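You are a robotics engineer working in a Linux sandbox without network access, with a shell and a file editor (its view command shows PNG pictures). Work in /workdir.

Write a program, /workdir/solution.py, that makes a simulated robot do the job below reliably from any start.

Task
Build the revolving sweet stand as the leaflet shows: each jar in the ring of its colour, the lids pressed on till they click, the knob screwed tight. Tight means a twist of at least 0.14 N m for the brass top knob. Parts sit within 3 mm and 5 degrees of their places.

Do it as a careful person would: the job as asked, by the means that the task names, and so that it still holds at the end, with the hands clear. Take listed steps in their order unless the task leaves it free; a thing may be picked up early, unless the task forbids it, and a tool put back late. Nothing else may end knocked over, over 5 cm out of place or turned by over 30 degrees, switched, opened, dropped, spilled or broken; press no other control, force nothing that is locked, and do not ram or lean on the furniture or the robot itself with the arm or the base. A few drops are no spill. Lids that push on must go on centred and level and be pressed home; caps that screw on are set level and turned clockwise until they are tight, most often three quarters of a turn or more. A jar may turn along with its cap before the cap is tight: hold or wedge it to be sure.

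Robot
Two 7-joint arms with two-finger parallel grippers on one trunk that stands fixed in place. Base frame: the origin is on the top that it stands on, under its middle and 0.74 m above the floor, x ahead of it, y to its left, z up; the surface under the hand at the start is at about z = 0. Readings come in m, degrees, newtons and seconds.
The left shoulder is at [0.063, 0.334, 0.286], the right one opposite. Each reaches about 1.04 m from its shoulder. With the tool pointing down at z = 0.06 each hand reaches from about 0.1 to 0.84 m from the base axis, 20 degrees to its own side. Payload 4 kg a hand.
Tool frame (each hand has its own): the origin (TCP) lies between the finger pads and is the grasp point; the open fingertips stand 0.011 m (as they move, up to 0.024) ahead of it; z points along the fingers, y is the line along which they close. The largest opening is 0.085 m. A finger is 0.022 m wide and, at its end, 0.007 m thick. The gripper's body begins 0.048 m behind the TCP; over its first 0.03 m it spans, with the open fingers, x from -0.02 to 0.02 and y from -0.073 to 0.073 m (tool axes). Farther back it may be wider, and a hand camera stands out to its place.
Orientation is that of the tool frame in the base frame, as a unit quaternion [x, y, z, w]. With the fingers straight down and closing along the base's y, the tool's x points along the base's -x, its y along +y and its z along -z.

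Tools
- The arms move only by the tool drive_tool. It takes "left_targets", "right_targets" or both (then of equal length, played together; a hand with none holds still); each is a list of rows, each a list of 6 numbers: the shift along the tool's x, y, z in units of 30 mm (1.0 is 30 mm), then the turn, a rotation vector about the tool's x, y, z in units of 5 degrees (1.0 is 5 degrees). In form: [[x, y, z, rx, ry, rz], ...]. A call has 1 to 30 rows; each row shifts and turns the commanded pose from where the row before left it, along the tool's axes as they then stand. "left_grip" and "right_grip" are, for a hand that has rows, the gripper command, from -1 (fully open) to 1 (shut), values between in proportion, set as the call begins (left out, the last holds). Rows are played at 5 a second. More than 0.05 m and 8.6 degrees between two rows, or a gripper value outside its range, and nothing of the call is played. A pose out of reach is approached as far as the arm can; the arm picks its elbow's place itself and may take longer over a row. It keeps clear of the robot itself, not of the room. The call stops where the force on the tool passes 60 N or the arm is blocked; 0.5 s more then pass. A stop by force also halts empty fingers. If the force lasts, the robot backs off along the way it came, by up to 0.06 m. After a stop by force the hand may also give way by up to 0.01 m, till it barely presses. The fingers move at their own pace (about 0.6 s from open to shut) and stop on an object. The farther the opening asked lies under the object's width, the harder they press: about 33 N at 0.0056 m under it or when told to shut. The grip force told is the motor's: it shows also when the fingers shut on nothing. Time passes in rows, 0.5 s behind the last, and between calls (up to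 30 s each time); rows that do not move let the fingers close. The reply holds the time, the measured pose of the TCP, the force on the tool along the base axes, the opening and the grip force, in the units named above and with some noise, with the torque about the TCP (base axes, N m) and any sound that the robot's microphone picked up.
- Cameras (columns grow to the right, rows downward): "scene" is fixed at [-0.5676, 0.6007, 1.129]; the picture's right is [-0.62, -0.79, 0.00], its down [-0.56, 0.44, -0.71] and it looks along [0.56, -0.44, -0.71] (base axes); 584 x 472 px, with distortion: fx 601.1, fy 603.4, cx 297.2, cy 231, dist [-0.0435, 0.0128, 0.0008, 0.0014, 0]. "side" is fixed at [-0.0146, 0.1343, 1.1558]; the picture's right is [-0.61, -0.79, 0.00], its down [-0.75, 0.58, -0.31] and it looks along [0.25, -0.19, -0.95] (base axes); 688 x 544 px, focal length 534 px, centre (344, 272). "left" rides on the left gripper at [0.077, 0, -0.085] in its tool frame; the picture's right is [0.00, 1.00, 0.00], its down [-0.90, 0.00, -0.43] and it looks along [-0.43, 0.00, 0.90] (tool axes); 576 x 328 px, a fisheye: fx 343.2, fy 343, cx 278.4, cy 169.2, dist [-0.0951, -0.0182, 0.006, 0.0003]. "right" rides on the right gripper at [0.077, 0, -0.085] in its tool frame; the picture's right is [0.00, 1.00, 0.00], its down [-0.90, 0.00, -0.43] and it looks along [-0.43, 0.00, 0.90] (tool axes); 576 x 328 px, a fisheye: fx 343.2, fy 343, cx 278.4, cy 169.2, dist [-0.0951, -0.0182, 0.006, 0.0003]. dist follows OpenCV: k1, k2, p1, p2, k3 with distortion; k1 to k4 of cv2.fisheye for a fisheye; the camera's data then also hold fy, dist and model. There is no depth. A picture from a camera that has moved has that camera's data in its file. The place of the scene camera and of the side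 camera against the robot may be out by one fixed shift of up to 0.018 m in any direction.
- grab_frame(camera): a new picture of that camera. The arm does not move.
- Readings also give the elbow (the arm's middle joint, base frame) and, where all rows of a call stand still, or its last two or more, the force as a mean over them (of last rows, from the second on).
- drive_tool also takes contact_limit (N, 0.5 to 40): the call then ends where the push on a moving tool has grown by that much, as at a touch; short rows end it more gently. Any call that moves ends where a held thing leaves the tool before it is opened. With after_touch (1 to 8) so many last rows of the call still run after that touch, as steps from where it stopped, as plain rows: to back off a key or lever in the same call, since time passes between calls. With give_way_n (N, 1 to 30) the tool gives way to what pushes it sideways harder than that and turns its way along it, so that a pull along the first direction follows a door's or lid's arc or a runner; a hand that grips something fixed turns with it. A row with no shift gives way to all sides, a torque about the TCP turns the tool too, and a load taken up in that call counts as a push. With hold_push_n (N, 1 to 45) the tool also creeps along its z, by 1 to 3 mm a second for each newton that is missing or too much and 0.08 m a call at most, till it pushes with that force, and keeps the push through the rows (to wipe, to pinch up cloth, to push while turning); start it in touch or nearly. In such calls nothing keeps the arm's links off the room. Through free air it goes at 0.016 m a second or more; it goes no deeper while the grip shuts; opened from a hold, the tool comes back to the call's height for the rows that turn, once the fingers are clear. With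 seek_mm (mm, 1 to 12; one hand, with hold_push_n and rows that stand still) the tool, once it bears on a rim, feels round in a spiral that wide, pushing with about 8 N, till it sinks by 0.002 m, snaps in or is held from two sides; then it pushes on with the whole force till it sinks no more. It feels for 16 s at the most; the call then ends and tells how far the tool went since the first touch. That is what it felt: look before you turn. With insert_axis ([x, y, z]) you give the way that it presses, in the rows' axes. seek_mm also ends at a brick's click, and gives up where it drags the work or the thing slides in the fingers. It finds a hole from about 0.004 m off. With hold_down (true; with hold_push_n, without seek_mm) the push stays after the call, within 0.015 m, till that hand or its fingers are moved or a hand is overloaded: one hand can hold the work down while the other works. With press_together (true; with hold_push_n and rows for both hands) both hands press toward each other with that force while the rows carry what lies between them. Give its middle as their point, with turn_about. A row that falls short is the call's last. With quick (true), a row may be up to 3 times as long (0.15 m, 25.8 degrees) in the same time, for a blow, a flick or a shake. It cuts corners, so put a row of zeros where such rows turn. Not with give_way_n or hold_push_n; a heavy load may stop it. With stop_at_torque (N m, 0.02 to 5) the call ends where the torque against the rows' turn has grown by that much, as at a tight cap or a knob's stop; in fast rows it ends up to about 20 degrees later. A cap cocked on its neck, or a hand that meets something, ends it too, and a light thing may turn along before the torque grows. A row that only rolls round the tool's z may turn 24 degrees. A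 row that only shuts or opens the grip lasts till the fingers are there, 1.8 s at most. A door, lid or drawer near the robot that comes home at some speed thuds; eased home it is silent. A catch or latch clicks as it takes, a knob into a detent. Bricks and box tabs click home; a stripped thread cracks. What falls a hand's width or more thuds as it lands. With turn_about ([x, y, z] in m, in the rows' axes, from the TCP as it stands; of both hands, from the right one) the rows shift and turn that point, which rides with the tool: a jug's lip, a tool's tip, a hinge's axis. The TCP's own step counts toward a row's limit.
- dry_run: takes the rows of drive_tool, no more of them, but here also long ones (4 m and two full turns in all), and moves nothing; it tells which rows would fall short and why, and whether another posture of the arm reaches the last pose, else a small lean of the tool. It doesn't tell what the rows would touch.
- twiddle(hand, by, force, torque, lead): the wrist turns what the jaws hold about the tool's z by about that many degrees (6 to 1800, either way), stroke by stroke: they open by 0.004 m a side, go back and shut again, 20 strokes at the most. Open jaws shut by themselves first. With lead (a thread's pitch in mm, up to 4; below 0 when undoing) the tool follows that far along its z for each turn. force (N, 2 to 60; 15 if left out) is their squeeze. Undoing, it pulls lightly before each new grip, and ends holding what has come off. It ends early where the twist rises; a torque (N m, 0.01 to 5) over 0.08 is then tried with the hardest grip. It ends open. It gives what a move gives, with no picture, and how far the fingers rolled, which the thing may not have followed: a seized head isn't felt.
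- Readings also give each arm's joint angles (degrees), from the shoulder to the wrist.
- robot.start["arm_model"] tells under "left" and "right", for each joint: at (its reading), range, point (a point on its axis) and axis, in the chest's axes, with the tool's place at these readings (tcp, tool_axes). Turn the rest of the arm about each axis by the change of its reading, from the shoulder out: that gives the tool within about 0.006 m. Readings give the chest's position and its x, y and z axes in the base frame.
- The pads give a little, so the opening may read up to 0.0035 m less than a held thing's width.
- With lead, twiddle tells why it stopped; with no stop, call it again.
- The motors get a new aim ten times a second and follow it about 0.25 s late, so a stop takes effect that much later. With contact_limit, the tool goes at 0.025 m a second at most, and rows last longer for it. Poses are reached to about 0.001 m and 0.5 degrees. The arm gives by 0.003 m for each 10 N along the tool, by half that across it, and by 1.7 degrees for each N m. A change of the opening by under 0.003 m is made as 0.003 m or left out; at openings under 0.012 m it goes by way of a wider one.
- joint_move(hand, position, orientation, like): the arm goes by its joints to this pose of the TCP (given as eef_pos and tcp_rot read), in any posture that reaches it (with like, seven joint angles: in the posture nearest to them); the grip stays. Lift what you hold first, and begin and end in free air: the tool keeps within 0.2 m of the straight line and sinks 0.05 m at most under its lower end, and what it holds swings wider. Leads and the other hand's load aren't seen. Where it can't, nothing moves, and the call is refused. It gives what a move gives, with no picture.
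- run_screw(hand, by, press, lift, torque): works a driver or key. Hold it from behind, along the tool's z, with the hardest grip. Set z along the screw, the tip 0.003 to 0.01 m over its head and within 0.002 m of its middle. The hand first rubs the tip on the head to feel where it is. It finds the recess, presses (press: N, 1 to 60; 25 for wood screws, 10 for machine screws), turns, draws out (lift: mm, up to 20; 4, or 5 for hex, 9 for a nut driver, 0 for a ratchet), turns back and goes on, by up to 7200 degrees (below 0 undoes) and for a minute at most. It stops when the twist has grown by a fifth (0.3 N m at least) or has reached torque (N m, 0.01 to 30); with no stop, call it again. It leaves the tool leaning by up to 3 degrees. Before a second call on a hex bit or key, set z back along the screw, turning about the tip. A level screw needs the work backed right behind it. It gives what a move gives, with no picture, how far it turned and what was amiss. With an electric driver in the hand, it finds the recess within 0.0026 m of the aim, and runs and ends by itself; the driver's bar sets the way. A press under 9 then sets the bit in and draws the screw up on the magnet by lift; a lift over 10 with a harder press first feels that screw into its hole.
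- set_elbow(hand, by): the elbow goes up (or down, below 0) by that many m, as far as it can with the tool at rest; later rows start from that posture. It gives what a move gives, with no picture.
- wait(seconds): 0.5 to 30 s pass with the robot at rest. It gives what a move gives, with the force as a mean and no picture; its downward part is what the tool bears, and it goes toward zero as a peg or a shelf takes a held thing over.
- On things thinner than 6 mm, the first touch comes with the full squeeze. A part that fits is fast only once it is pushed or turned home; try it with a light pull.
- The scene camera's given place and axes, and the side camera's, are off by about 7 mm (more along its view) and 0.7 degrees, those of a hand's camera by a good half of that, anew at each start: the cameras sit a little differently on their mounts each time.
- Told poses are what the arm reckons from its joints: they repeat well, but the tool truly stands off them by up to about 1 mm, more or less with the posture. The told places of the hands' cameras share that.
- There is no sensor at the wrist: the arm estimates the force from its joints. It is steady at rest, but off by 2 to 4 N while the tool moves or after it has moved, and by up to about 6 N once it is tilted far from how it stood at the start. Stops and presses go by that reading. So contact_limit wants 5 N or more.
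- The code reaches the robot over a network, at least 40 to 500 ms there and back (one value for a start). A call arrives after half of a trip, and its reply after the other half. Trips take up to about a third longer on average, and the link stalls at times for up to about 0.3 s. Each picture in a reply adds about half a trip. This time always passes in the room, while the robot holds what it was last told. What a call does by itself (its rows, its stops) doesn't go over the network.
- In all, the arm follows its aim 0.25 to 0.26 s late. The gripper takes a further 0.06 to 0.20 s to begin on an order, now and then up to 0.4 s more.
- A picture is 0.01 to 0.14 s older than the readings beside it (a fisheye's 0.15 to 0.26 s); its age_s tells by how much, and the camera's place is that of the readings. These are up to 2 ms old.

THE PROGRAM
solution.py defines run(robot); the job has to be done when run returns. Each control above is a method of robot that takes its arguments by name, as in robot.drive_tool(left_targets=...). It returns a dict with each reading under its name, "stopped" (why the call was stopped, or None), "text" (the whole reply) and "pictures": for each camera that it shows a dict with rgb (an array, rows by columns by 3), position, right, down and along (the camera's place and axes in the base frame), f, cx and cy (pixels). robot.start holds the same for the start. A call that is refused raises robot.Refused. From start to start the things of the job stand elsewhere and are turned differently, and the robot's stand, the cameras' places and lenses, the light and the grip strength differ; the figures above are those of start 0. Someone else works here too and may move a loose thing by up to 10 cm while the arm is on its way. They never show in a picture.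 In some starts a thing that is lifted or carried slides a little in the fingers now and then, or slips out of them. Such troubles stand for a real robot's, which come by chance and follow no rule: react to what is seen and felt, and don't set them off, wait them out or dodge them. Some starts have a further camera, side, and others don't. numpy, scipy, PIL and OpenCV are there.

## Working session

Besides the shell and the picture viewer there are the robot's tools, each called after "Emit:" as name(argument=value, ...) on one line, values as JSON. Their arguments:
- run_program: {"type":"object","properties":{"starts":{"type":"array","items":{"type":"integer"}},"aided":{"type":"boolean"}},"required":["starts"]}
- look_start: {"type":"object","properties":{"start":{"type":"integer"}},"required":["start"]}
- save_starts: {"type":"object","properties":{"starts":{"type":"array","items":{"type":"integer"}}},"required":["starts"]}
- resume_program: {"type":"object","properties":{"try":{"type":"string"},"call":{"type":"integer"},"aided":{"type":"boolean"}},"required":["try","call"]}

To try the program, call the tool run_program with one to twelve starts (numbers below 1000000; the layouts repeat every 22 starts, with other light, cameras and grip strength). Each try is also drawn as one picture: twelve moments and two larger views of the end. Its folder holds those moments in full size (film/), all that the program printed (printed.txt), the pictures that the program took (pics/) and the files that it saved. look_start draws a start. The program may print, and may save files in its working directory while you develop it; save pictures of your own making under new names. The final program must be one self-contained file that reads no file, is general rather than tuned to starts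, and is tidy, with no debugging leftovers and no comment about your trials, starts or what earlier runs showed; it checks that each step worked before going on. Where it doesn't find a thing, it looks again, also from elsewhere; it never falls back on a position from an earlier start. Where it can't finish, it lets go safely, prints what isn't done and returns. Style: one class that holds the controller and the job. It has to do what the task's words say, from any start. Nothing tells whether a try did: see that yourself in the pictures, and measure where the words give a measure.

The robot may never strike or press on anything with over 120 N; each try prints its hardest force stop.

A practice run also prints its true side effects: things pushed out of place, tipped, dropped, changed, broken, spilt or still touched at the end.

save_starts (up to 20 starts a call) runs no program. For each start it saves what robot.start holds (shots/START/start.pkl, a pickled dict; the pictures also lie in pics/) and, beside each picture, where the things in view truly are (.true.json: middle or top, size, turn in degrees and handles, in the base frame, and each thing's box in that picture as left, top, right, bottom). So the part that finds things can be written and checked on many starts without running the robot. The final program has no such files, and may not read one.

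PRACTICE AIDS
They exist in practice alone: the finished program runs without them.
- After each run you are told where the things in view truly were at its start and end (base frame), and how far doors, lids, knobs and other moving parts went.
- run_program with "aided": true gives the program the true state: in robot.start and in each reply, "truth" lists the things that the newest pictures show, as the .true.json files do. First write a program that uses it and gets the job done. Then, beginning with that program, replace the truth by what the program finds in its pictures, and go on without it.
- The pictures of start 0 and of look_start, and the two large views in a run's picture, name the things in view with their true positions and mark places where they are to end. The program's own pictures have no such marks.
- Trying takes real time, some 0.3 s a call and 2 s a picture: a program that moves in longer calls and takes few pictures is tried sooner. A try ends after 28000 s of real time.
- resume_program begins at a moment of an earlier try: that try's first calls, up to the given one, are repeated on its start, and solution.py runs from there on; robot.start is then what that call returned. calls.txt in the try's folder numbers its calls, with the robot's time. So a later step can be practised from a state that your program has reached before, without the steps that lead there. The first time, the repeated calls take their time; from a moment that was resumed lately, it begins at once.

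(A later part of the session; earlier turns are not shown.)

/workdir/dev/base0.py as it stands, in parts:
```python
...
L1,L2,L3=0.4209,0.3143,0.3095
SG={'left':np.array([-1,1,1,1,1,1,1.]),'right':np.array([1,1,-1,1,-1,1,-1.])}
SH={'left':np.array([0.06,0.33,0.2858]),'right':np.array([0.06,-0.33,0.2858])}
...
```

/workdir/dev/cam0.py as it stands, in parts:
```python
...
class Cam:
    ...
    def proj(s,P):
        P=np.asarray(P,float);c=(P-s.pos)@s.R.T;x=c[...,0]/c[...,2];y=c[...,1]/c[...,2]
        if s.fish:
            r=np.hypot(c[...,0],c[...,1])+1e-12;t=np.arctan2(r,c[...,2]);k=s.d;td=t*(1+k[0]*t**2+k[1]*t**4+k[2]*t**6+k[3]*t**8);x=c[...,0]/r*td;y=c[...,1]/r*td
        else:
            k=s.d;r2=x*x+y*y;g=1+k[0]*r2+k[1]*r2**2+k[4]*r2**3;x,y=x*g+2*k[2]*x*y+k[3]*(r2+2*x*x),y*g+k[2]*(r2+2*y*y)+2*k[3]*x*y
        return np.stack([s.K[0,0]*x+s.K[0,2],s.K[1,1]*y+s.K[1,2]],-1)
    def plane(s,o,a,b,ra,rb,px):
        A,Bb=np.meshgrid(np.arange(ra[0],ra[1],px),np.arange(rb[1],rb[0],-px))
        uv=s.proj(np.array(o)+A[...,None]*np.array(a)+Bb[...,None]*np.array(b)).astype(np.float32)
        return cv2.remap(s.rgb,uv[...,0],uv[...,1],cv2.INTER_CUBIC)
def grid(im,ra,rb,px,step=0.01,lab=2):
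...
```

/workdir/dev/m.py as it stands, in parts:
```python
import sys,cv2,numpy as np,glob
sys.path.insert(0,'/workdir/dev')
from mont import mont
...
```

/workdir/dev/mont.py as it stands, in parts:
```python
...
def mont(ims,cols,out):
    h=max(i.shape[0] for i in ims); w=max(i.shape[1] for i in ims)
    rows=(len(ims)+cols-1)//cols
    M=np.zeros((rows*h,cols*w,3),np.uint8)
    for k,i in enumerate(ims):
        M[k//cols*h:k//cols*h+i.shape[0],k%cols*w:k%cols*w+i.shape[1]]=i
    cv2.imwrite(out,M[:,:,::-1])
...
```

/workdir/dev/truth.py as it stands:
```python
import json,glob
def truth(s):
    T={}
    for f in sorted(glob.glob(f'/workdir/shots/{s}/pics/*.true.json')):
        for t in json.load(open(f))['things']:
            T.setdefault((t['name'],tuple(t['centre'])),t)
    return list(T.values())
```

Emit:
run_program(starts=[13])

```text
start 13: the program ran to its end; ended at 170 s after 59 calls; force stops 0; side effects: none; picture: runs/006_start13/film.png
truly, at the start (base frame, m): sweet stand foot middle [0.27, 0.015, 0.091], turned -95.0 degrees; brass thrust washer middle [0.203, 0.381, 0.02], turned -80.0 degrees; sweet stand turntable middle [0.32, 0.224, 0.025], turned -89.0 degrees; red sweet jar middle [0.29, -0.125, 0.041], turned 127.0 degrees; green sweet jar middle [0.399, -0.249, 0.041], turned -27.0 degrees; yellow sweet jar middle [0.288, -0.271, 0.041], turned 131.0 degrees; brown sweet jar middle [0.318, -0.421, 0.041], turned 90.0 degrees; sweet stand sign middle [0.085, 0.153, 0.043], turned 54.0 degrees; sweet jar lid middle [0.405, -0.13, 0.014], turned -151.0 degrees; sweet jar lid middle [0.116, -0.01, 0.014], turned -171.0 degrees; sweet jar lid middle [-0.021, -0.241, 0.014], turned -40.0 degrees; sweet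 jar lid middle [0.175, -0.159, 0.014], turned -96.0 degrees; brass top knob middle [0.165, 0.229, 0.011], turned -5.0 degrees; sweet stand leaflet middle [0.572, -0.111, 0.133], turned -86.0 degrees; peg board middle [0.277, 0.395, 0.023], turned -80.0 degrees
truly, at the end (base frame, m): sweet stand foot middle [0.27, 0.015, 0.091], turned -95.0 degrees; brass thrust washer middle [0.203, 0.381, 0.02], turned -80.0 degrees; sweet stand turntable middle [0.32, 0.224, 0.025], turned -89.0 degrees; red sweet jar middle [0.29, -0.125, 0.041], turned 127.0 degrees; green sweet jar middle [0.399, -0.249, 0.041], turned -27.0 degrees; yellow sweet jar middle [0.288, -0.271, 0.041], turned 131.0 degrees; brown sweet jar middle [0.318, -0.421, 0.041], turned 90.0 degrees; sweet stand sign middle [0.085, 0.153, 0.043], turned 54.0 degrees; sweet jar lid middle [0.405, -0.13, 0.014], turned -151.0 degrees; sweet jar lid middle [0.116, -0.01, 0.014], turned -171.0 degrees; sweet jar lid middle [-0.021, -0.241, 0.014], turned -40.0 degrees; sweet jar lid middle [0.175, -0.159, 0.014], turned -96.0 degrees; brass top knob middle [0.165, 0.229, 0.011], turned -5.0 degrees; peg board middle [0.277, 0.395, 0.023], turned -80.0 degrees; sweet stand leaflet middle [0.572, -0.111, 0.133], turned -86.0 degrees
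 deg 0.16 None [19.1, 10.7, 3.1, 115.0, -63.3, 47.4, 103.5] [0.9, -0.4, -2.4] t 134.5 []
right move [ 0.4702 -0.2964  0.3582] err mm [-0.1 -1.1 -0.3] deg 0.19 None [-89.1, -25.0, -87.4, 100.3, 0.2, 58.3, -50.8] [0.8, 1.2, -1.6] t 139.3 []
right move [ 0.4598 -0.2138  0.3833] err mm [ 0.6  0.4 -0.1] deg 0.22 None [-138.2, -31.0, -129.1, 60.9, -15.4, 109.6, 34.4] [-1.7, -0.4, -0.8] t 142.6 []
right move [ 0.4619 -0.0666  0.343 ] err mm [-0.3  0.3  1. ] deg 0.26 None [-134.3, -12.5, -140.7, 96.2, -39.9, 65.3, 79.2] [1.0, -1.1, -1.7] t 145.0 []
right move [ 0.55   -0.6462  0.3632] err mm [-14.9  97.6  -4.8] deg 12.0 None [-175.3, -46.9, -85.8, 68.4, -64.2, 108.4, 84.5] [-0.2, 0.9, -2.4] t 149.2 []
right move [ 0.3493 -0.218   0.2949] err mm [0.1 1.1 0.1] deg 0.37 None [-98.9, -46.5, -58.2, 111.0, -45.7, 96.3, 90.4] [-0.3, -1.3, -0.7] t 151.8 []
right move [ 0.55   -0.5695  0.3323] err mm [ 1.9 -0.4 -0.8] deg 0.42 None [-153.4, -45.5, -76.2, 103.5, -78.6, 71.8, 65.8] [-0.4, 1.7, -2.4] t 154.6 []
right move [ 0.4  -0.35  0.35] err mm [0.5 0.7 0.3] deg 0.5 None [-127.2, -43.2, -65.8, 93.2, -40.2, 103.3, 57.4] [-0.6, -0.1, -3.3] t 156.7 []
-0.1 [-136.2, -55.6, -53.4, 93.4, -48.3, 117.0, 71.6] [0.3071, -0.082, 0.5189] clock: 158.1
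left_eef_pos: [0.3507, 0.4501, 0.3502]
left_tcp_rot: [0.0, 1.0, 0.0
right move [ 0.4  -0.35  0.3 ] err mm [-0.4  0.2 -0.1] deg 0.11 None [-132.5, -55.0, -60.2, 100.9, -48.1, 106.7, 69.4] [-1.1, 0.5, -0.8] t 159.1 []
right move [ 0.4  -0.35  0.35] err mm [-0.2  1.1 -0.5] deg 0.16 None [-127.7, -44.0, -65.1, 93.4, -40.7, 104.1, 58.3] [-0.6, 0.7, -0.8] t 160.9 []
0.05 [-122.2, -32.5, -76.3, 93.2, -31.7, 94.4, 45.3] [0.1749, -0.1291, 0.6371] clock: 162.3
left_eef_pos: [0.3507, 0.4501, 0.3502]
left_tcp_rot: [-0.001, 1.0, 
right move [ 0.4  -0.35  0.3 ] err mm [-0.1  0.1 -0.4] deg 0.11 None [-123.1, -34.6, -79.4, 100.8, -34.0, 86.8, 47.7] [0.9, 0.0, 0.2] t 163.3 []
right move [ 0.4  -0.35  0.35] err mm [-0.1 -0.1  0.5] deg 0.26 None [-121.9, -31.7, -77.0, 93.1, -30.9, 93.8, 44.5] [0.2, -0.5, -2.8] t 164.3 []
0.2 [-155.6, -5.3, -144.9, 93.7, -2.9, 81.7, 10.7] [0.0921, -0.2971, 0.7041] clock: 167.5
left_eef_pos: [0.3507, 0.4501, 0.3502]
left_tcp_rot: [-0.001, 1.0, 
right move [ 0.4  -0.35  0.3 ] err mm [0.6 1.1 0.2] deg 0.0 None [-150.0, -7.9, -138.0, 101.1, -5.4, 72.8, 13.2] [-0.2, 0.1, -2.1] t 168.6 []
right move [ 0.4  -0.35  0.35] err mm [-0.4 -0.7  1.2] deg 0.23 None [-147.6, -6.0, -135.9, 93.5, -4.1, 81.8, 12.0] [-0.1, 0.7, 0.4] t 169.7 []
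```

```bash
cd /workdir; cat > dev/t.py <<'E'
import sys;sys.path.insert(0,'dev')
from base0 import *;import pickle
np.set_printoptions(precision=0,suppress=True,linewidth=170)
log=pickle.load(open('runs/006_start13/log.pkl','rb'))
def fk(h,q):
    a=np.radians(q)*SG[h];R=np.eye(3);p=SH[h].copy();P=[];A=[]
    for i in range(7):
        ax=R[:,2] if i%2==0 else R[:,1]
        P.append(p.copy());A.append(ax*SG[h][i])
        R=R@Rot.from_rotvec(np.eye(3)[2 if i%2==0 else 1]*a[i]).as_matrix()
        if i%2: p=p+R[:,2]*(L1,L2,L3)[i//2]
    P=np.array(P);A=np.array(A)
    return p,R@np.diag([-1.,-1,1]),np.r_[np.cross(A,p-P).T,A.T],P
def swv(h,q):
    P=fk(h,q)[3];u=P[5]-P[0];u/=np.linalg.norm(u);v=np.array([0,0,1.])-u[2]*u;v/=np.linalg.norm(v);e=P[3]-P[0]
    return np.degrees(np.arctan2(e@np.cross(u,v),e@v))
def sim(h,q,p0,R0,p1,R1,W=np.ones(7),n=40):
    q=np.array(q,float);w=Rot.from_matrix(R0.T@R1).as_rotvec()
    for i in range(1,n+1):
        pt=p0+(p1-p0)*i/n;Rt=R0@Rot.from_rotvec(w*i/n).as_matrix()
        for k in range(2):
            p,R,J,_=fk(h,q);e=np.r_[pt-p,Rot.from_matrix(Rt@R.T).as_rotvec()]
            q+=np.degrees(W*(J.T@np.linalg.solve((J*W)@J.T+1e-5*np.eye(6),e)))
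    return q
if __name__=='__main__':
  for q0,q1,p0,R0,p1,R1,el,st,dt in log:
    q=sim('right',q0,p0,R0,p1,R1)
    print(np.array(q1),'sw %.0f pred %.0f'%(swv('right',q1),swv('right',q)),q-q1,st or '',round(dt,1))
E
python3 dev/t.py
```

```text
[-7.  7. -4. 94.  0. 78.  3.] sw 1 pred 1 [ 0. -0. -0.  0.  0. -0. -0.]  0.9
[-11.  21. -13.  82. -22.  70.  80.] sw 6 pred 8 [-3.  0. -5.  0.  2. -1. -1.]  3.0
[-15.  -2. -11. 119. -35.  18.  42.] sw -0 pred -1 [ 1. -0.  0.  1.  1. -1. -2.]  2.6
[  0.  12. -25. 102. -20.  52.  62.] sw 6 pred 5 [ 1. -1.  2.  0. -1.  1.  1.]  2.8
[-21.  -7. -44. 118.  26.  54. -73.] sw -8 pred -11 [-6. -3. -5.  1. -3. -1.  2.]  3.8
[ 12.  31. -62.  84.  38. 101.  29.] sw 34 pred 31 [-1. -3.  1.  1. -2. -1.  1.]  4.8
[  8.  38. -35.  56.   2. 105. -54.] sw 24 pred 24 [-0. -1. -0.  1. -0. -0. -0.]  4.0
[-44.   5. -57. 100.   2.  74.  38.] sw 6 pred 2 [10. -3. 12.  1. -3.  0.  2.]  2.8
[-24. -44. -28. 139. -61.  58.  68.] sw -68 pred -73 [-3. -2. -0.  1. -1.  3.  2.]  2.0
[-158.  -45. -169.   30.  -14.  117.  -27.] sw -9 pred -61 [ 14.  -7.  58.  -0. -43.   9.  11.]  4.4
[-156.  -30. -139.   60.  -25.  107.  -28.] sw -25 pred -11 [ -8.   3. -22.   1.   9.  -4. -10.]  1.9
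[-146.  -20. -144.   91.  -50.   67.   88.] sw -14 pred -6 [-11.   2. -21.   1.   8.  -7.  -8.]  4.1
[-176.  -42.  -90.   68.  -63.  109.   94.] sw -63 pred -37 [-19.   7. -35. -13.  20. -12. -18.]  3.5
[-134.  -45.  -70.   94.  -30.  103.   82.] sw -70 pred -82 [-3. -8.  7.  1. -5.  5.  8.]  1.8
[-142.  -51.  -82.   78.  -29.  107.   85.] sw -73 pred -73 [ 2. -0.  1.  2. -1. -1. -1.]  1.3
[-160.  -39.  -82.   74.  -44.  103.   30.] sw -63 pred -81 [ -1. -10.  13.   1. -10.   8.   7.]  2.8
[-175.  -45.  -85.   60.  -46.  114.   50.] sw -70 pred -63 [-17.  -4. -19. -23.  10.   7.  19.]  1.5
[-115.  -37.  -92.   81.  -37.  108.    4.] sw -53 pred -86 [ -2. -19.  25.   2. -14.  16.  18.]  2.9
[-162.  -38.  -93.   87.  -46.   65.   19.] sw -52 pred -52 [ 3. -0.  0.  2.  0. -2. -1.]  4.0
[-81. -68. -50. 107. -46.  89. -13.] sw -106 pred -100 [ 3.  2. -4.  1.  2. -4. -3.]  3.7
[-121.  -33.  -82.   94.  -30.   95.   25.] sw -49 pred -50 [ 3. -1.  1.  2. -1. -1. -1.]  2.0
[-121.  -37. -105.   60.  -29.  112.   48.] sw -50 pred -50 [ 2. -0.  0.  1. -0. -1. -2.]  2.4
[-171.  -28. -119.   86.  -53.   95.  118.] sw -30 pred -29 [ 3.  1. -1.  2.  0. -3. -2.]  2.1
[-130.  -26.  -87.  102.  -24.   82.   70.] sw -37 pred -40 [ 3. -2.  3.  2. -2.  0.  1.]  3.0
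[-151.  -24.  -90.  101.  -39.   73.   65.] sw -34 pred -35 [ 4. -0.  1.  1. -0. -1. -2.]  2.3
[-115.  -43.  -83.   73.  -50.   91.   17.] sw -66 pred -68 [ 2. -1.  1.  2. -1. -0. -0.]  3.4
[-97. -46. -53. 122. -45.  66.  23.] sw -71 pred -73 [ 1. -2.  0.  1. -1.  0. -1.]  2.8
[-160.  -39. -110.   51.  -30.  113.   64.] sw -51 pred -50 [ 2. -0. -0.  1. -0. -1. -2.]  3.6
[-109.  -25. -111.   74.  -34.   89.   55.] sw -34 pred -35 [ 4. -0.  2.  1. -0. -1. -2.]  3.3
[-157.  -42.  -87.   90.  -39.   80.  -14.] sw -57 pred -57 [ 2. -0. -1.  2.  0. -2. -2.]  5.6
[-49. -29. -49. 123. -58.  56.  65.] sw -42 pred -44 [ 1. -1.  1.  1. -1.  1.  0.]  5.2
[-24.  18. -66. 112. -29.  47.  85.] sw 21 pred 19 [-2. -3. -2.  2. -3.  0.  1.]  2.6
[  2.  19. -35.  88.   2.  86. -41.] sw 14 pred 15 [-4. -0. -6.  1.  1. -0. -2.]  4.0
[-28.  21. -36.  74.   8.  78.  20.] sw 16 pred 15 [ 0. -1.  1.  1. -1. -0.  1.]  3.0
[-28.  30. -18.  56.  -7. 113. -42.] sw 11 pred 11 [ 0. -0. -0.  0.  0.  0. -1.]  3.0
[  0.   2. -42. 105.  12.  54. -28.] sw 1 pred -0 [-2. -2. -2.  1. -2. -0.  1.]  3.8
[ -2.  -2.  16. 114. -29.  73. 105.] sw 1 pred 0 [-9.  1. -9. -1. -0.  0. -0.]  3.1
[  6.  15.   5. 112. -56.  67. 120.] sw -1 pred -2 [ 0.  0.  0.  0. -0. -0.  0.]  1.8
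[  2.  25.  27.  71. -15.  85.  63.] sw -14 pred -14 [ 0.  1.  0. -1. -0.  0. -0.]  2.7
[ 19.  11.   3. 115. -63.  47. 104.] sw -1 pred -1 [-1.  0. -1. -0. -0. -0.  0.]  2.9
[-89. -25. -87. 100.   0.  58. -51.] sw -36 pred 7 [ 75.  31.  40.   1.  40.  14. -42.]  4.8
[-138.  -31. -129.   61.  -15.  110.   34.] sw -31 pred -30 [ 2.  0. -2.  1.  0. -1. -3.]  3.3
[-134.  -12. -141.   96.  -40.   65.   79.] sw -10 pred -10 [ 3.  1. -1.  1.  1. -3. -3.]  2.4
[-175.  -47.  -86.   68.  -64.  108.   84.] sw -69 pred -42 [-18.   6. -36. -16.  21. -12. -23.]  4.2
[-99. -46. -58. 111. -46.  96.  90.] sw -72 pred -86 [-6. -9.  5.  1. -4.  9.  8.]  2.6
[-153.  -46.  -76.  104.  -79.   72.   66.] sw -64 pred -64 [ 2. -0.  0.  2. -1. -2. -0.]  2.8
```

```bash
cd /workdir
cat > dev/t2.py <<'E'
import sys;sys.path.insert(0,'dev')
from cam0 import *;from mont import mont
log=pickle.load(open('runs/005_start13/log.pkl','rb'))
ims=[]
for i,c,ra,rb,px in ((1,[.318,-.421],(-.04,.04),(-.02,.1),.0002),(3,[.405,-.13],(-.04,.04),(-.03,.05),.0002),(6,[.27,.015],(-.02,.02),(.14,.2),.0001),(9,[.32,.224],(-.03,.03),(-.02,.07),.00015),(10,[.165,.229],(-.025,.025),(-.02,.04),.000125),(11,[.085,.153],(-.04,.04),(-.015,.105),.0002)):
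    cam=Cam(log[i][1]);d=np.r_[c,0]-cam.pos;d[2]=0;d/=np.linalg.norm(d);a=np.cross(d,[0,0,1])
    im=cam.plane([*c,0],a,[0,0,1],ra,rb,px);ims.append(grid(im,ra,rb,px,.005,2))
mont(ims,3,'v/a.png')
E
python3 dev/t2.py
```

```text
(no output)
```

View /workdir/v/a.png

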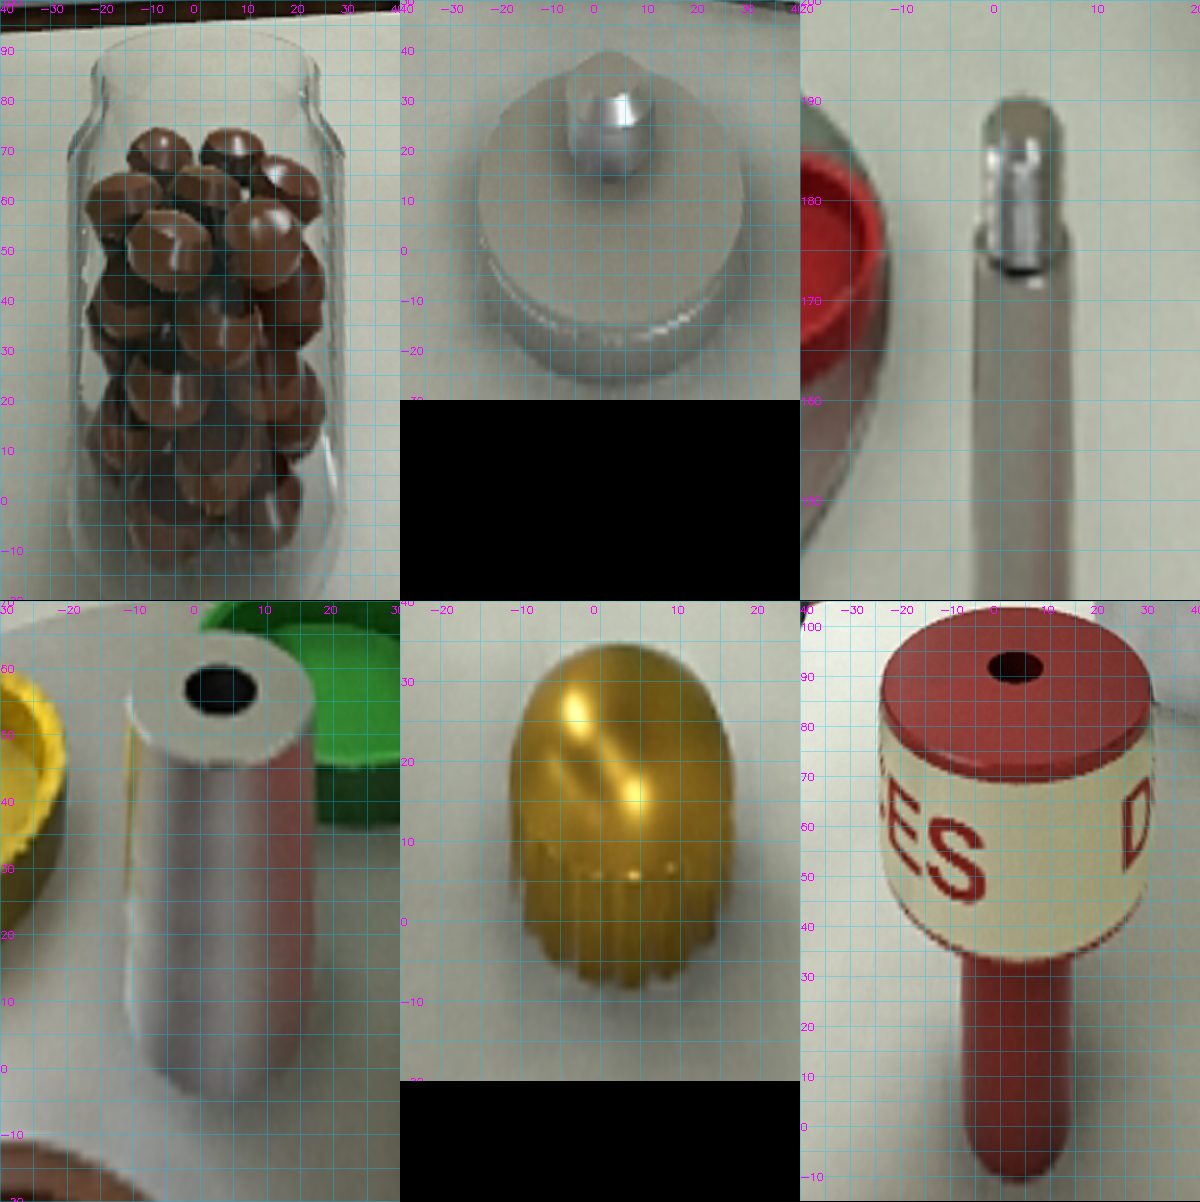

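```bash
cd /workdir; cat > dev/fit0.py <<'E'
import sys;sys.path.insert(0,'/workdir/dev')
from cam0 import *;from mont import mont
from scipy.optimize import least_squares
import copy
np.set_printoptions(precision=2,suppress=True,linewidth=170)
AL=np.array([-.43,0,.9029]);AL/=np.linalg.norm(AL);MR=np.array([[0,1,0],np.cross(AL,[0,1,0]),AL]);MP=np.array([.077,0,-.085])
def tool_of(p,o,h,mode):
    if mode=='tcp': return np.array(o[h+'_eef_pos']),Rot.from_quat(o[h+'_tcp_rot']).as_matrix()
    c=Cam(p);Q=c.R.T@MR;return c.pos-Q@MP,Q
def mounted(c,tool,m):
    c=copy.copy(c);p,Q=tool;c.pos=p+Q@(MP+m[:3]);c.R=(Q@Rot.from_rotvec(m[3:6]).as_matrix()@MR.T).T;return c
def hidden(eye,P,cyls):
    bad=np.zeros(len(P),bool);d=eye-P
    for x,y,r,z0,z1 in cyls:
        t0=(z0-P[:,2])/d[:,2];t1=(z1-P[:,2])/d[:,2];lo=np.clip(np.minimum(t0,t1),0,1);hi=np.clip(np.maximum(t0,t1),0,1)
        q=P[:,:2]-[x,y];t=np.clip(-(q*d[:,:2]).sum(1)/(d[:,:2]**2).sum(1),lo,hi)
        bad|=(hi>lo)&(np.linalg.norm(q+t[:,None]*d[:,:2],axis=1)<r)
    return bad
def ring(x,y,r,z,n=72):
    a=np.arange(n)*2*np.pi/n;return np.c_[x+r*np.cos(a),y+r*np.sin(a),np.full(n,z)],np.c_[-np.sin(a),np.cos(a),0*a]
def wall(eye,x,y,r,z0,z1,n=12):
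    d=eye[:2]-[x,y];b=np.arctan2(d[1],d[0]);w=np.arccos(min(r/np.linalg.norm(d),1));a=np.repeat([b+w,b-w],n);z=np.tile(np.linspace(z0,z1,n),2)
    return np.c_[x+r*np.cos(a),y+r*np.sin(a),z],np.tile([0,0,1.],(2*n,1))
def search(img,uv,nr,reach):
    s=np.arange(-reach-1.5,reach+1.51,.5);tg=nr[:,::-1]*[1,-1];pr=0
    for k in(-1,0,1):
        q=(uv[:,None]+k*tg[:,None]+s[None,:,None]*nr[:,None]).astype(np.float32);pr=pr+cv2.remap(img,q[...,0],q[...,1],cv2.INTER_LINEAR)/3
    g=np.linalg.norm(pr[:,4:]-pr[:,:-4],axis=2);s=s[2:-2]
    w=g*np.exp(-.5*(s/reach)**2);pk=(g[:,1:-1]>=g[:,2:])&(g[:,1:-1]>=g[:,:-2]);i=np.argmax(w[:,1:-1]*pk,1)+1;k=np.arange(len(uv))
    a,b,c=g[k,i-1],g[k,i],g[k,i+1];off=s[i]+.25*(a-c)/np.minimum(a-2*b+c,-1e-6)
    return off,b*pk[k,i-1]
E
cat > dev/t3.py <<'E'
from fit0 import *
log=pickle.load(open('runs/005_start13/log.pkl','rb'));mode=sys.argv[1]
P0=dict(fx=.27,fy=.015,fr=.075,fz=.008,sr=.005,tr=.004,sx=.085,sy=.153,dr=.026,dz=.082,dl=.048,hr=.0055,sl=.011,tx=.32,ty=.224,ta=np.radians(-89+45),tp=.064,ro=.032,ri=.029,rz=.017,pr=.098,pz=.005,ub=.014,uh=.0055,lx=.405,ly=-.13,lr=.026,lz=.010,jx=.318,jy=-.421,jr=.0265,jz=.064,kx=.165,ky=.229,kr=.014,fz0=0.,uz=.05,sz=.085)
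names=list(P0);x=np.r_[-.002,.003,.003,0,0,0,[P0[n] for n in names]];x0=x.copy();x0[:6]=0
sig=np.r_[[.005]*3,[.01]*3,[.0003 if n in('fx','fy','sx','sy','tx','ty','lx','ly','jx','jy','kx','ky') else .1 if n=='ta' else .00005 if n in('fr','uz','sz','fz0','pr') else .003 for n in names]]
def model(i,eye,p):
    g=type('g',(),dict(zip(names,p)));E=[];C=[]
    if i in(4,5,6,7,0,2):
        E+=[ring(g.fx,g.fy,g.fr,g.fz,120),wall(eye,g.fx,g.fy,g.sr,.03,.165,30)];C+=[(g.fx,g.fy,.0045,0,.18)]
        if i in(5,7):E+=[ring(g.fx,g.fy,g.fr,g.fz0,120)];C+=[(g.fx,g.fy,.0745,.0003,.006)]
        if i in(0,2):E=[]
    if i in(11,4,5):
        E+=[ring(g.sx,g.sy,g.dr,g.dz),ring(g.sx,g.sy,g.dr,g.dl),ring(g.sx,g.sy,g.hr,g.sz,24),wall(eye,g.sx,g.sy,g.sl,.005,.04)];C+=[(g.sx,g.sy,.0255,.05,.08)]
    if i in(8,9,5,6):
        E+=[ring(g.tx,g.ty,g.pr,g.pz,120),ring(g.tx,g.ty,g.ub,g.uz,36),ring(g.tx,g.ty,g.uh,g.uz,24)];C+=[(g.tx,g.ty,.0135,0,.049)]
        for k in range(4):
            a=g.ta+k*np.pi/2;u,v=g.tx+g.tp*np.cos(a),g.ty+g.tp*np.sin(a);E+=[ring(u,v,g.ro,g.rz,48),ring(u,v,g.ro,g.pz,48)]+([ring(u,v,g.ri,g.rz,48)] if i>7 else[]);C+=[(u,v,.0315,.006,.014)]
    if i in(2,3):E+=[ring(g.lx,g.ly,g.lr,g.lz)]
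    if i==0:E+=[ring(g.jx,g.jy,g.jr,g.jz)]
    if i==1:E+=[wall(eye,g.jx,g.jy,g.jr,.01,.06,30)]
    if i==10:E+=[wall(eye,g.kx,g.ky,g.kr,.003,.011)]
    return np.concatenate([e[0] for e in E]),np.concatenate([e[1] for e in E]),C
V=[(i,Cam(log[i][1]),tool_of(log[i][1],log[i][2],'right',mode)) for i in range(12)]
for reach in(10,8,6,4,3,2,2,2):
    obs=[]
    for i,c,t in V:
        k=mounted(c,t,x);P,T,C=model(i,k.pos,x[6:]);uv=k.proj(P);d=k.proj(P+1e-4*T)-uv;n=d[:,::-1]*[1,-1]/np.linalg.norm(d,axis=1)[:,None]
        off,st=search(c.rgb.astype(np.float32),uv,n,reach)
        dark=cv2.dilate((c.rgb.max(2)<70).astype(np.uint8)*(np.arange(328)[:,None]>235).astype(np.uint8),np.ones((9,9)))
        ok=~hidden(k.pos,P,C)&(st>8)&(uv>4).all(1)&(uv<[571,323]).all(1);ok&=dark[np.clip(uv[:,1],0,327).astype(int),np.clip(uv[:,0],0,575).astype(int)]==0
        obs.append((ok,uv+off[:,None]*n,n))
    def res(y,sep=False):
        x=x0+y*sig;r=[]
        for (i,c,t),(ok,q,n) in zip(V,obs):
            k=mounted(c,t,x);r.append(((k.proj(model(i,k.pos,x[6:])[0])-q)*n).sum(1)[ok])
        return r if sep else np.r_[np.concatenate(r),y*.6]
    s=least_squares(res,(x-x0)/sig,loss='soft_l1',f_scale=reach/4,max_nfev=8);x=x0+s.x*sig
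print(x[:3]*1000,np.degrees(x[3:6]),{n:round(float(v*1000),1) for n,v in zip(names,x[6:])});print(np.array([np.median(abs(r)) for r in res(s.x,True)]))
np.save('dev/m13.npy',x[:6]);ims=[]
for (i,c,t),(ok,q,n) in zip(V,obs):
    if i not in(2,5,7,8,9,11):continue
    k=mounted(c,t,x);im=cv2.resize(c.rgb,None,fx=2,fy=2,interpolation=cv2.INTER_CUBIC)
    for u in k.proj(model(i,k.pos,x[6:])[0])[ok]:cv2.circle(im,(int(u[0]*2+1),int(u[1]*2+1)),1,(0,255,255),-1)
    ims.append(im[::-1,::-1][20:,250:900])
mont(ims,3,'v/a.png')
E
cd dev; cd ..; PYTHONPATH=dev python3 dev/t3.py tcp; PYTHONPATH=dev python3 dev/t3.py cam
```

```text
Traceback (most recent call last):
  File "/workdir/dev/t3.py", line 1, in <module>
    from fit0 import *
  File "/workdir/dev/fit0.py", line 2, in <module>
    from cam0 import *;from mont import mont
    ^^^^^^^^^^^^^^^^^^
  File "/workdir/dev/cam0.py", line 1, in <module>
    import numpy as np,cv2,pickle
ModuleNotFoundError: No module named 'cv2'
Traceback (most recent call last):
  File "/workdir/dev/t3.py", line 1, in <module>
    from fit0 import *
  File "/workdir/dev/fit0.py", line 2, in <module>
    from cam0 import *;from mont import mont
    ^^^^^^^^^^^^^^^^^^
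  File "/workdir/dev/cam0.py", line 1, in <module>
    import numpy as np,cv2,pickle
ModuleNotFoundError: No module named 'cv2'
```

View /workdir/v/a.png

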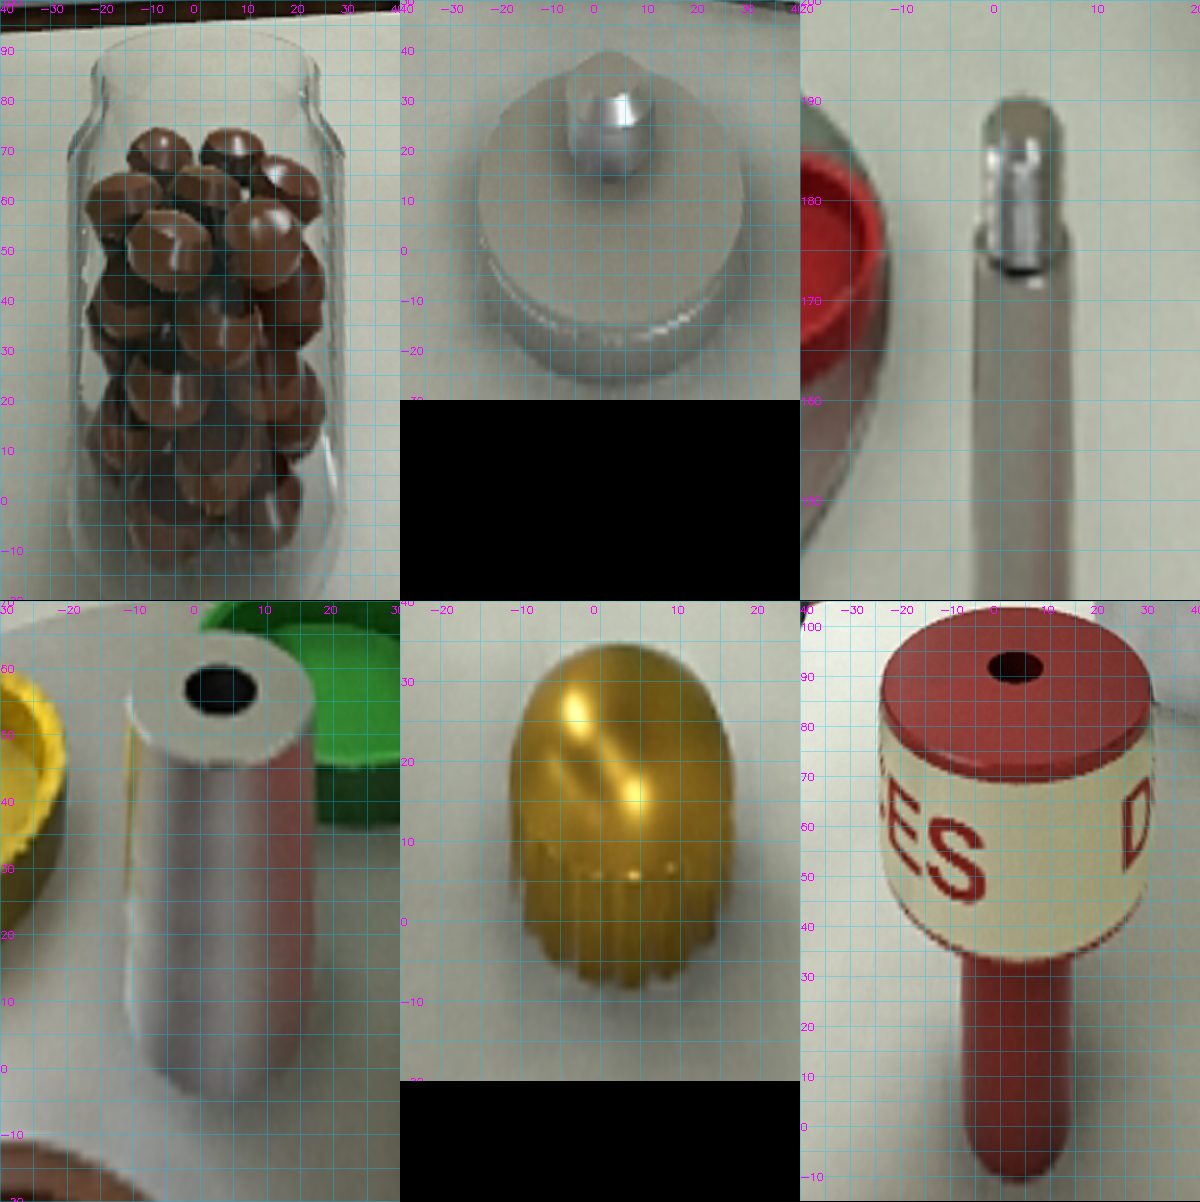

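```bash
cd /workdir; python3 dev/t3.py tcp; python3 dev/t3.py cam
```

```text
[1.89 1.54 7.57] [-0.15 -0.21  0.07] {'fx': 269.9, 'fy': 14.6, 'fr': 74.9, 'fz': 8.6, 'sr': 4.9, 'tr': 4.0, 'sx': 85.0, 'sy': 153.3, 'dr': 26.9, 'dz': 84.1, 'dl': 57.4, 'hr': 5.2, 'sl': 10.6, 'tx': 320.7, 'ty': 224.1, 'ta': -772.9, 'tp': 64.2, 'ro': 30.9, 'ri': 30.9, 'rz': 16.7, 'pr': 97.9, 'pz': 5.3, 'ub': 14.0, 'uh': 5.4, 'lx': 405.9, 'ly': -129.9, 'lr': 25.9, 'lz': 10.3, 'jx': 316.1, 'jy': -421.8, 'jr': 24.8, 'jz': 59.8, 'kx': 165.4, 'ky': 228.9, 'kr': 13.8, 'fz0': 0.4, 'uz': 50.2, 'sz': 85.3}
[0.66 0.29 0.15 0.22 0.28 0.3  0.3  0.21 0.26 0.28 0.15 0.85]
[2.08 1.73 7.37] [-0.1  -0.17  0.07] {'fx': 270.5, 'fy': 15.2, 'fr': 74.9, 'fz': 7.7, 'sr': 4.9, 'tr': 4.0, 'sx': 85.7, 'sy': 153.7, 'dr': 26.8, 'dz': 83.6, 'dl': 57.0, 'hr': -5.2, 'sl': 10.5, 'tx': 321.3, 'ty': 224.5, 'ta': -773.0, 'tp': 64.1, 'ro': 30.8, 'ri': 30.9, 'rz': 16.0, 'pr': 97.8, 'pz': 4.7, 'ub': 14.0, 'uh': 5.4, 'lx': 406.8, 'ly': -129.2, 'lr': 27.3, 'lz': 1.4, 'jx': 317.0, 'jy': -420.7, 'jr': 24.8, 'jz': 63.9, 'kx': 165.7, 'ky': 228.8, 'kr': 13.7, 'fz0': -0.0, 'uz': 49.7, 'sz': 85.0}
[0.66 0.21 0.12 0.54 0.22 0.27 0.3  0.17 0.23 0.29 0.12 0.83]
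```

```bash
cd /workdir; cat > dev/t4.py <<'E'
from fit0 import *
log=pickle.load(open('runs/005_start13/log.pkl','rb'));m=np.load('dev/m13.npy')
def cam(i): return mounted(Cam(log[i][1]),tool_of(log[i][1],log[i][2],'right','cam'),m)
ims=[]
def draw(i,c,rings,half,sc=5):
    k=cam(i);u=k.proj(np.r_[c,np.mean([z for r,z in rings])]);x0,y0=int(max(u[0]-half,0)),int(max(u[1]-half,0))
    im=cv2.resize(k.rgb[y0:y0+2*half,x0:x0+2*half],None,fx=sc,fy=sc,interpolation=cv2.INTER_CUBIC)
    for r,z in rings:
        for p in k.proj(ring(*c,r,z,48)[0]):cv2.circle(im,(int((p[0]-x0+.5)*sc),int((p[1]-y0+.5)*sc)),1,(0,255,255),-1)
    ims.append(im[::-1,::-1])
draw(11,[.0857,.1537],[(.026,.083),(.0055,.085),(.026,.057),(.0105,0)],100,3)
a=-.773+np.pi*1.0
draw(9,[.3213+.0641*np.cos(a+np.pi/2),.2245+.0641*np.sin(a+np.pi/2)],[(.031,.016),(.0275,.016),(.031,.005)],75,4)
draw(3,[.4059,-.1299],[(.026,.010),(.026,0),(.008,.014),(.008,.027)],75,4)
draw(1,[.3175,-.4212],[(.0265,.062),(.0265,.003),(.0225,.081)],100,3)
draw(0,[.3175,-.4212],[(.0265,.062),(.0225,.082)],75,4)
draw(6,[.2705,.0152],[(.004,.182),(.005,.170)],30,10)
mont(ims,3,'v/a.png')
# pads
log=pickle.load(open('runs/004_start13/log.pkl','rb'))
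E
python3 dev/t4.py
```

```text
(no output)
```

View /workdir/v/a.png

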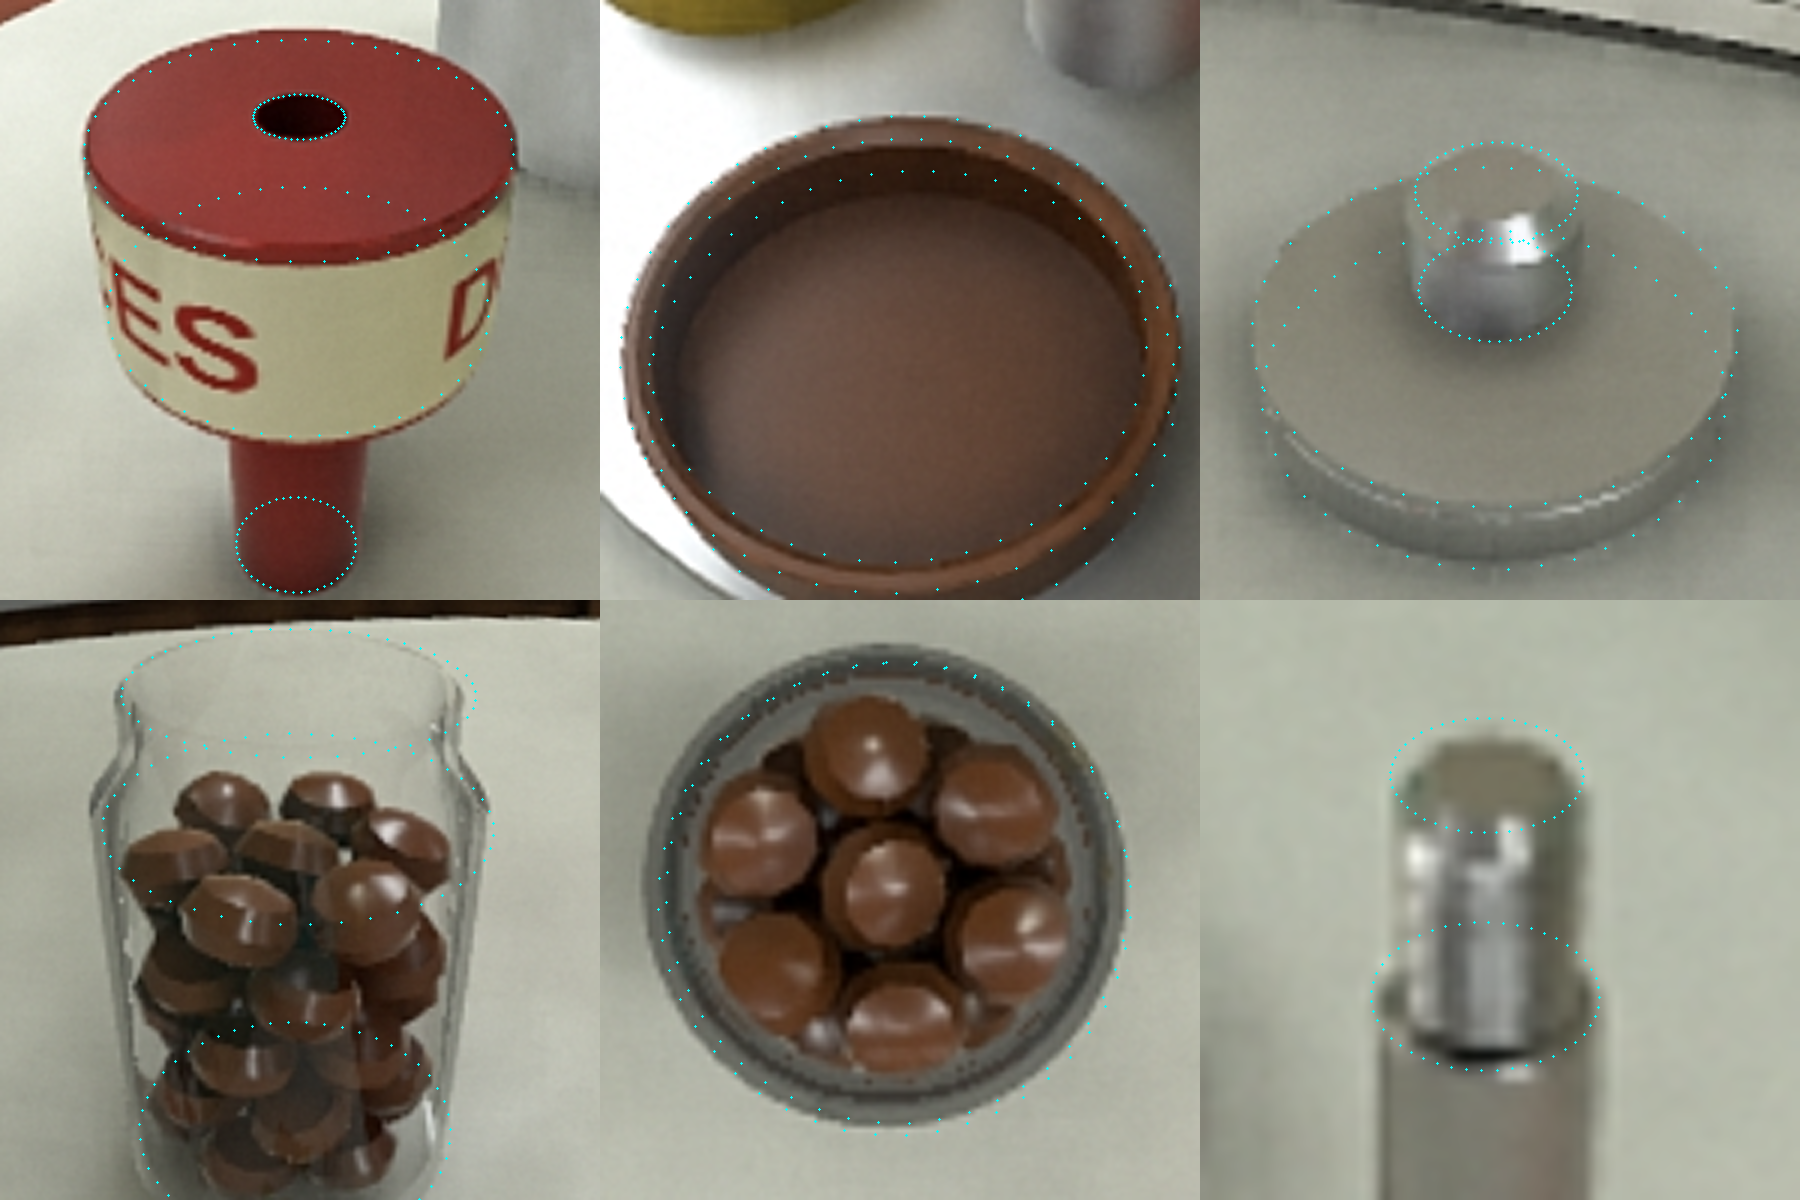

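```bash
cd /workdir
cat > dev/t4.py <<'E'
from fit0 import *
from truth import truth
log=pickle.load(open('runs/004_start13/log.pkl','rb'));m=np.load('dev/m13.npy')
R=[l for l in log if l[0]=='right'];ims=[]
for l,rb in((R[-2],(-.05,.35)),(R[-1],(.3,1.1))):
    k=mounted(Cam(l[1]),tool_of(l[1],l[2],'right','cam'),m);ra=(-.25,.2);px=.001
    im=k.plane([0,0,0],[1,0,0],[0,0,1],ra,rb,px);ims.append(grid((255*(im/255)**.6).astype(np.uint8),ra,rb,px,.02,2))
d=pickle.load(open('shots/8/start.pkl','rb'));k=Cam(d['pictures']['side']);rb=(-.05,1.15);ra=(-.35,.35)
ims.append(grid(k.plane([0,0,0],[1,0,0],[0,0,1],ra,rb,.0015),ra,rb,.0015,.05,2))
mont(ims,3,'v/a.png')
ims=[]
for s,c in((0,'scene'),(10,'scene'),(21,'scene'),(5,'scene'),(15,'scene'),(7,'scene'),(16,'scene'),(19,'scene')):
    d=pickle.load(open(f'shots/{s}/start.pkl','rb'));k=Cam(d['pictures'][c]);ra=(-.4,1.4);rb=(-1,1)
    ims.append(grid(k.plane([0,0,0],[1,0,0],[0,1,0],ra,rb,.004),ra,rb,.004,.1,4))
mont(ims,4,'v/b.png')
E
python3 dev/t4.py
```

```text
(no output)
```

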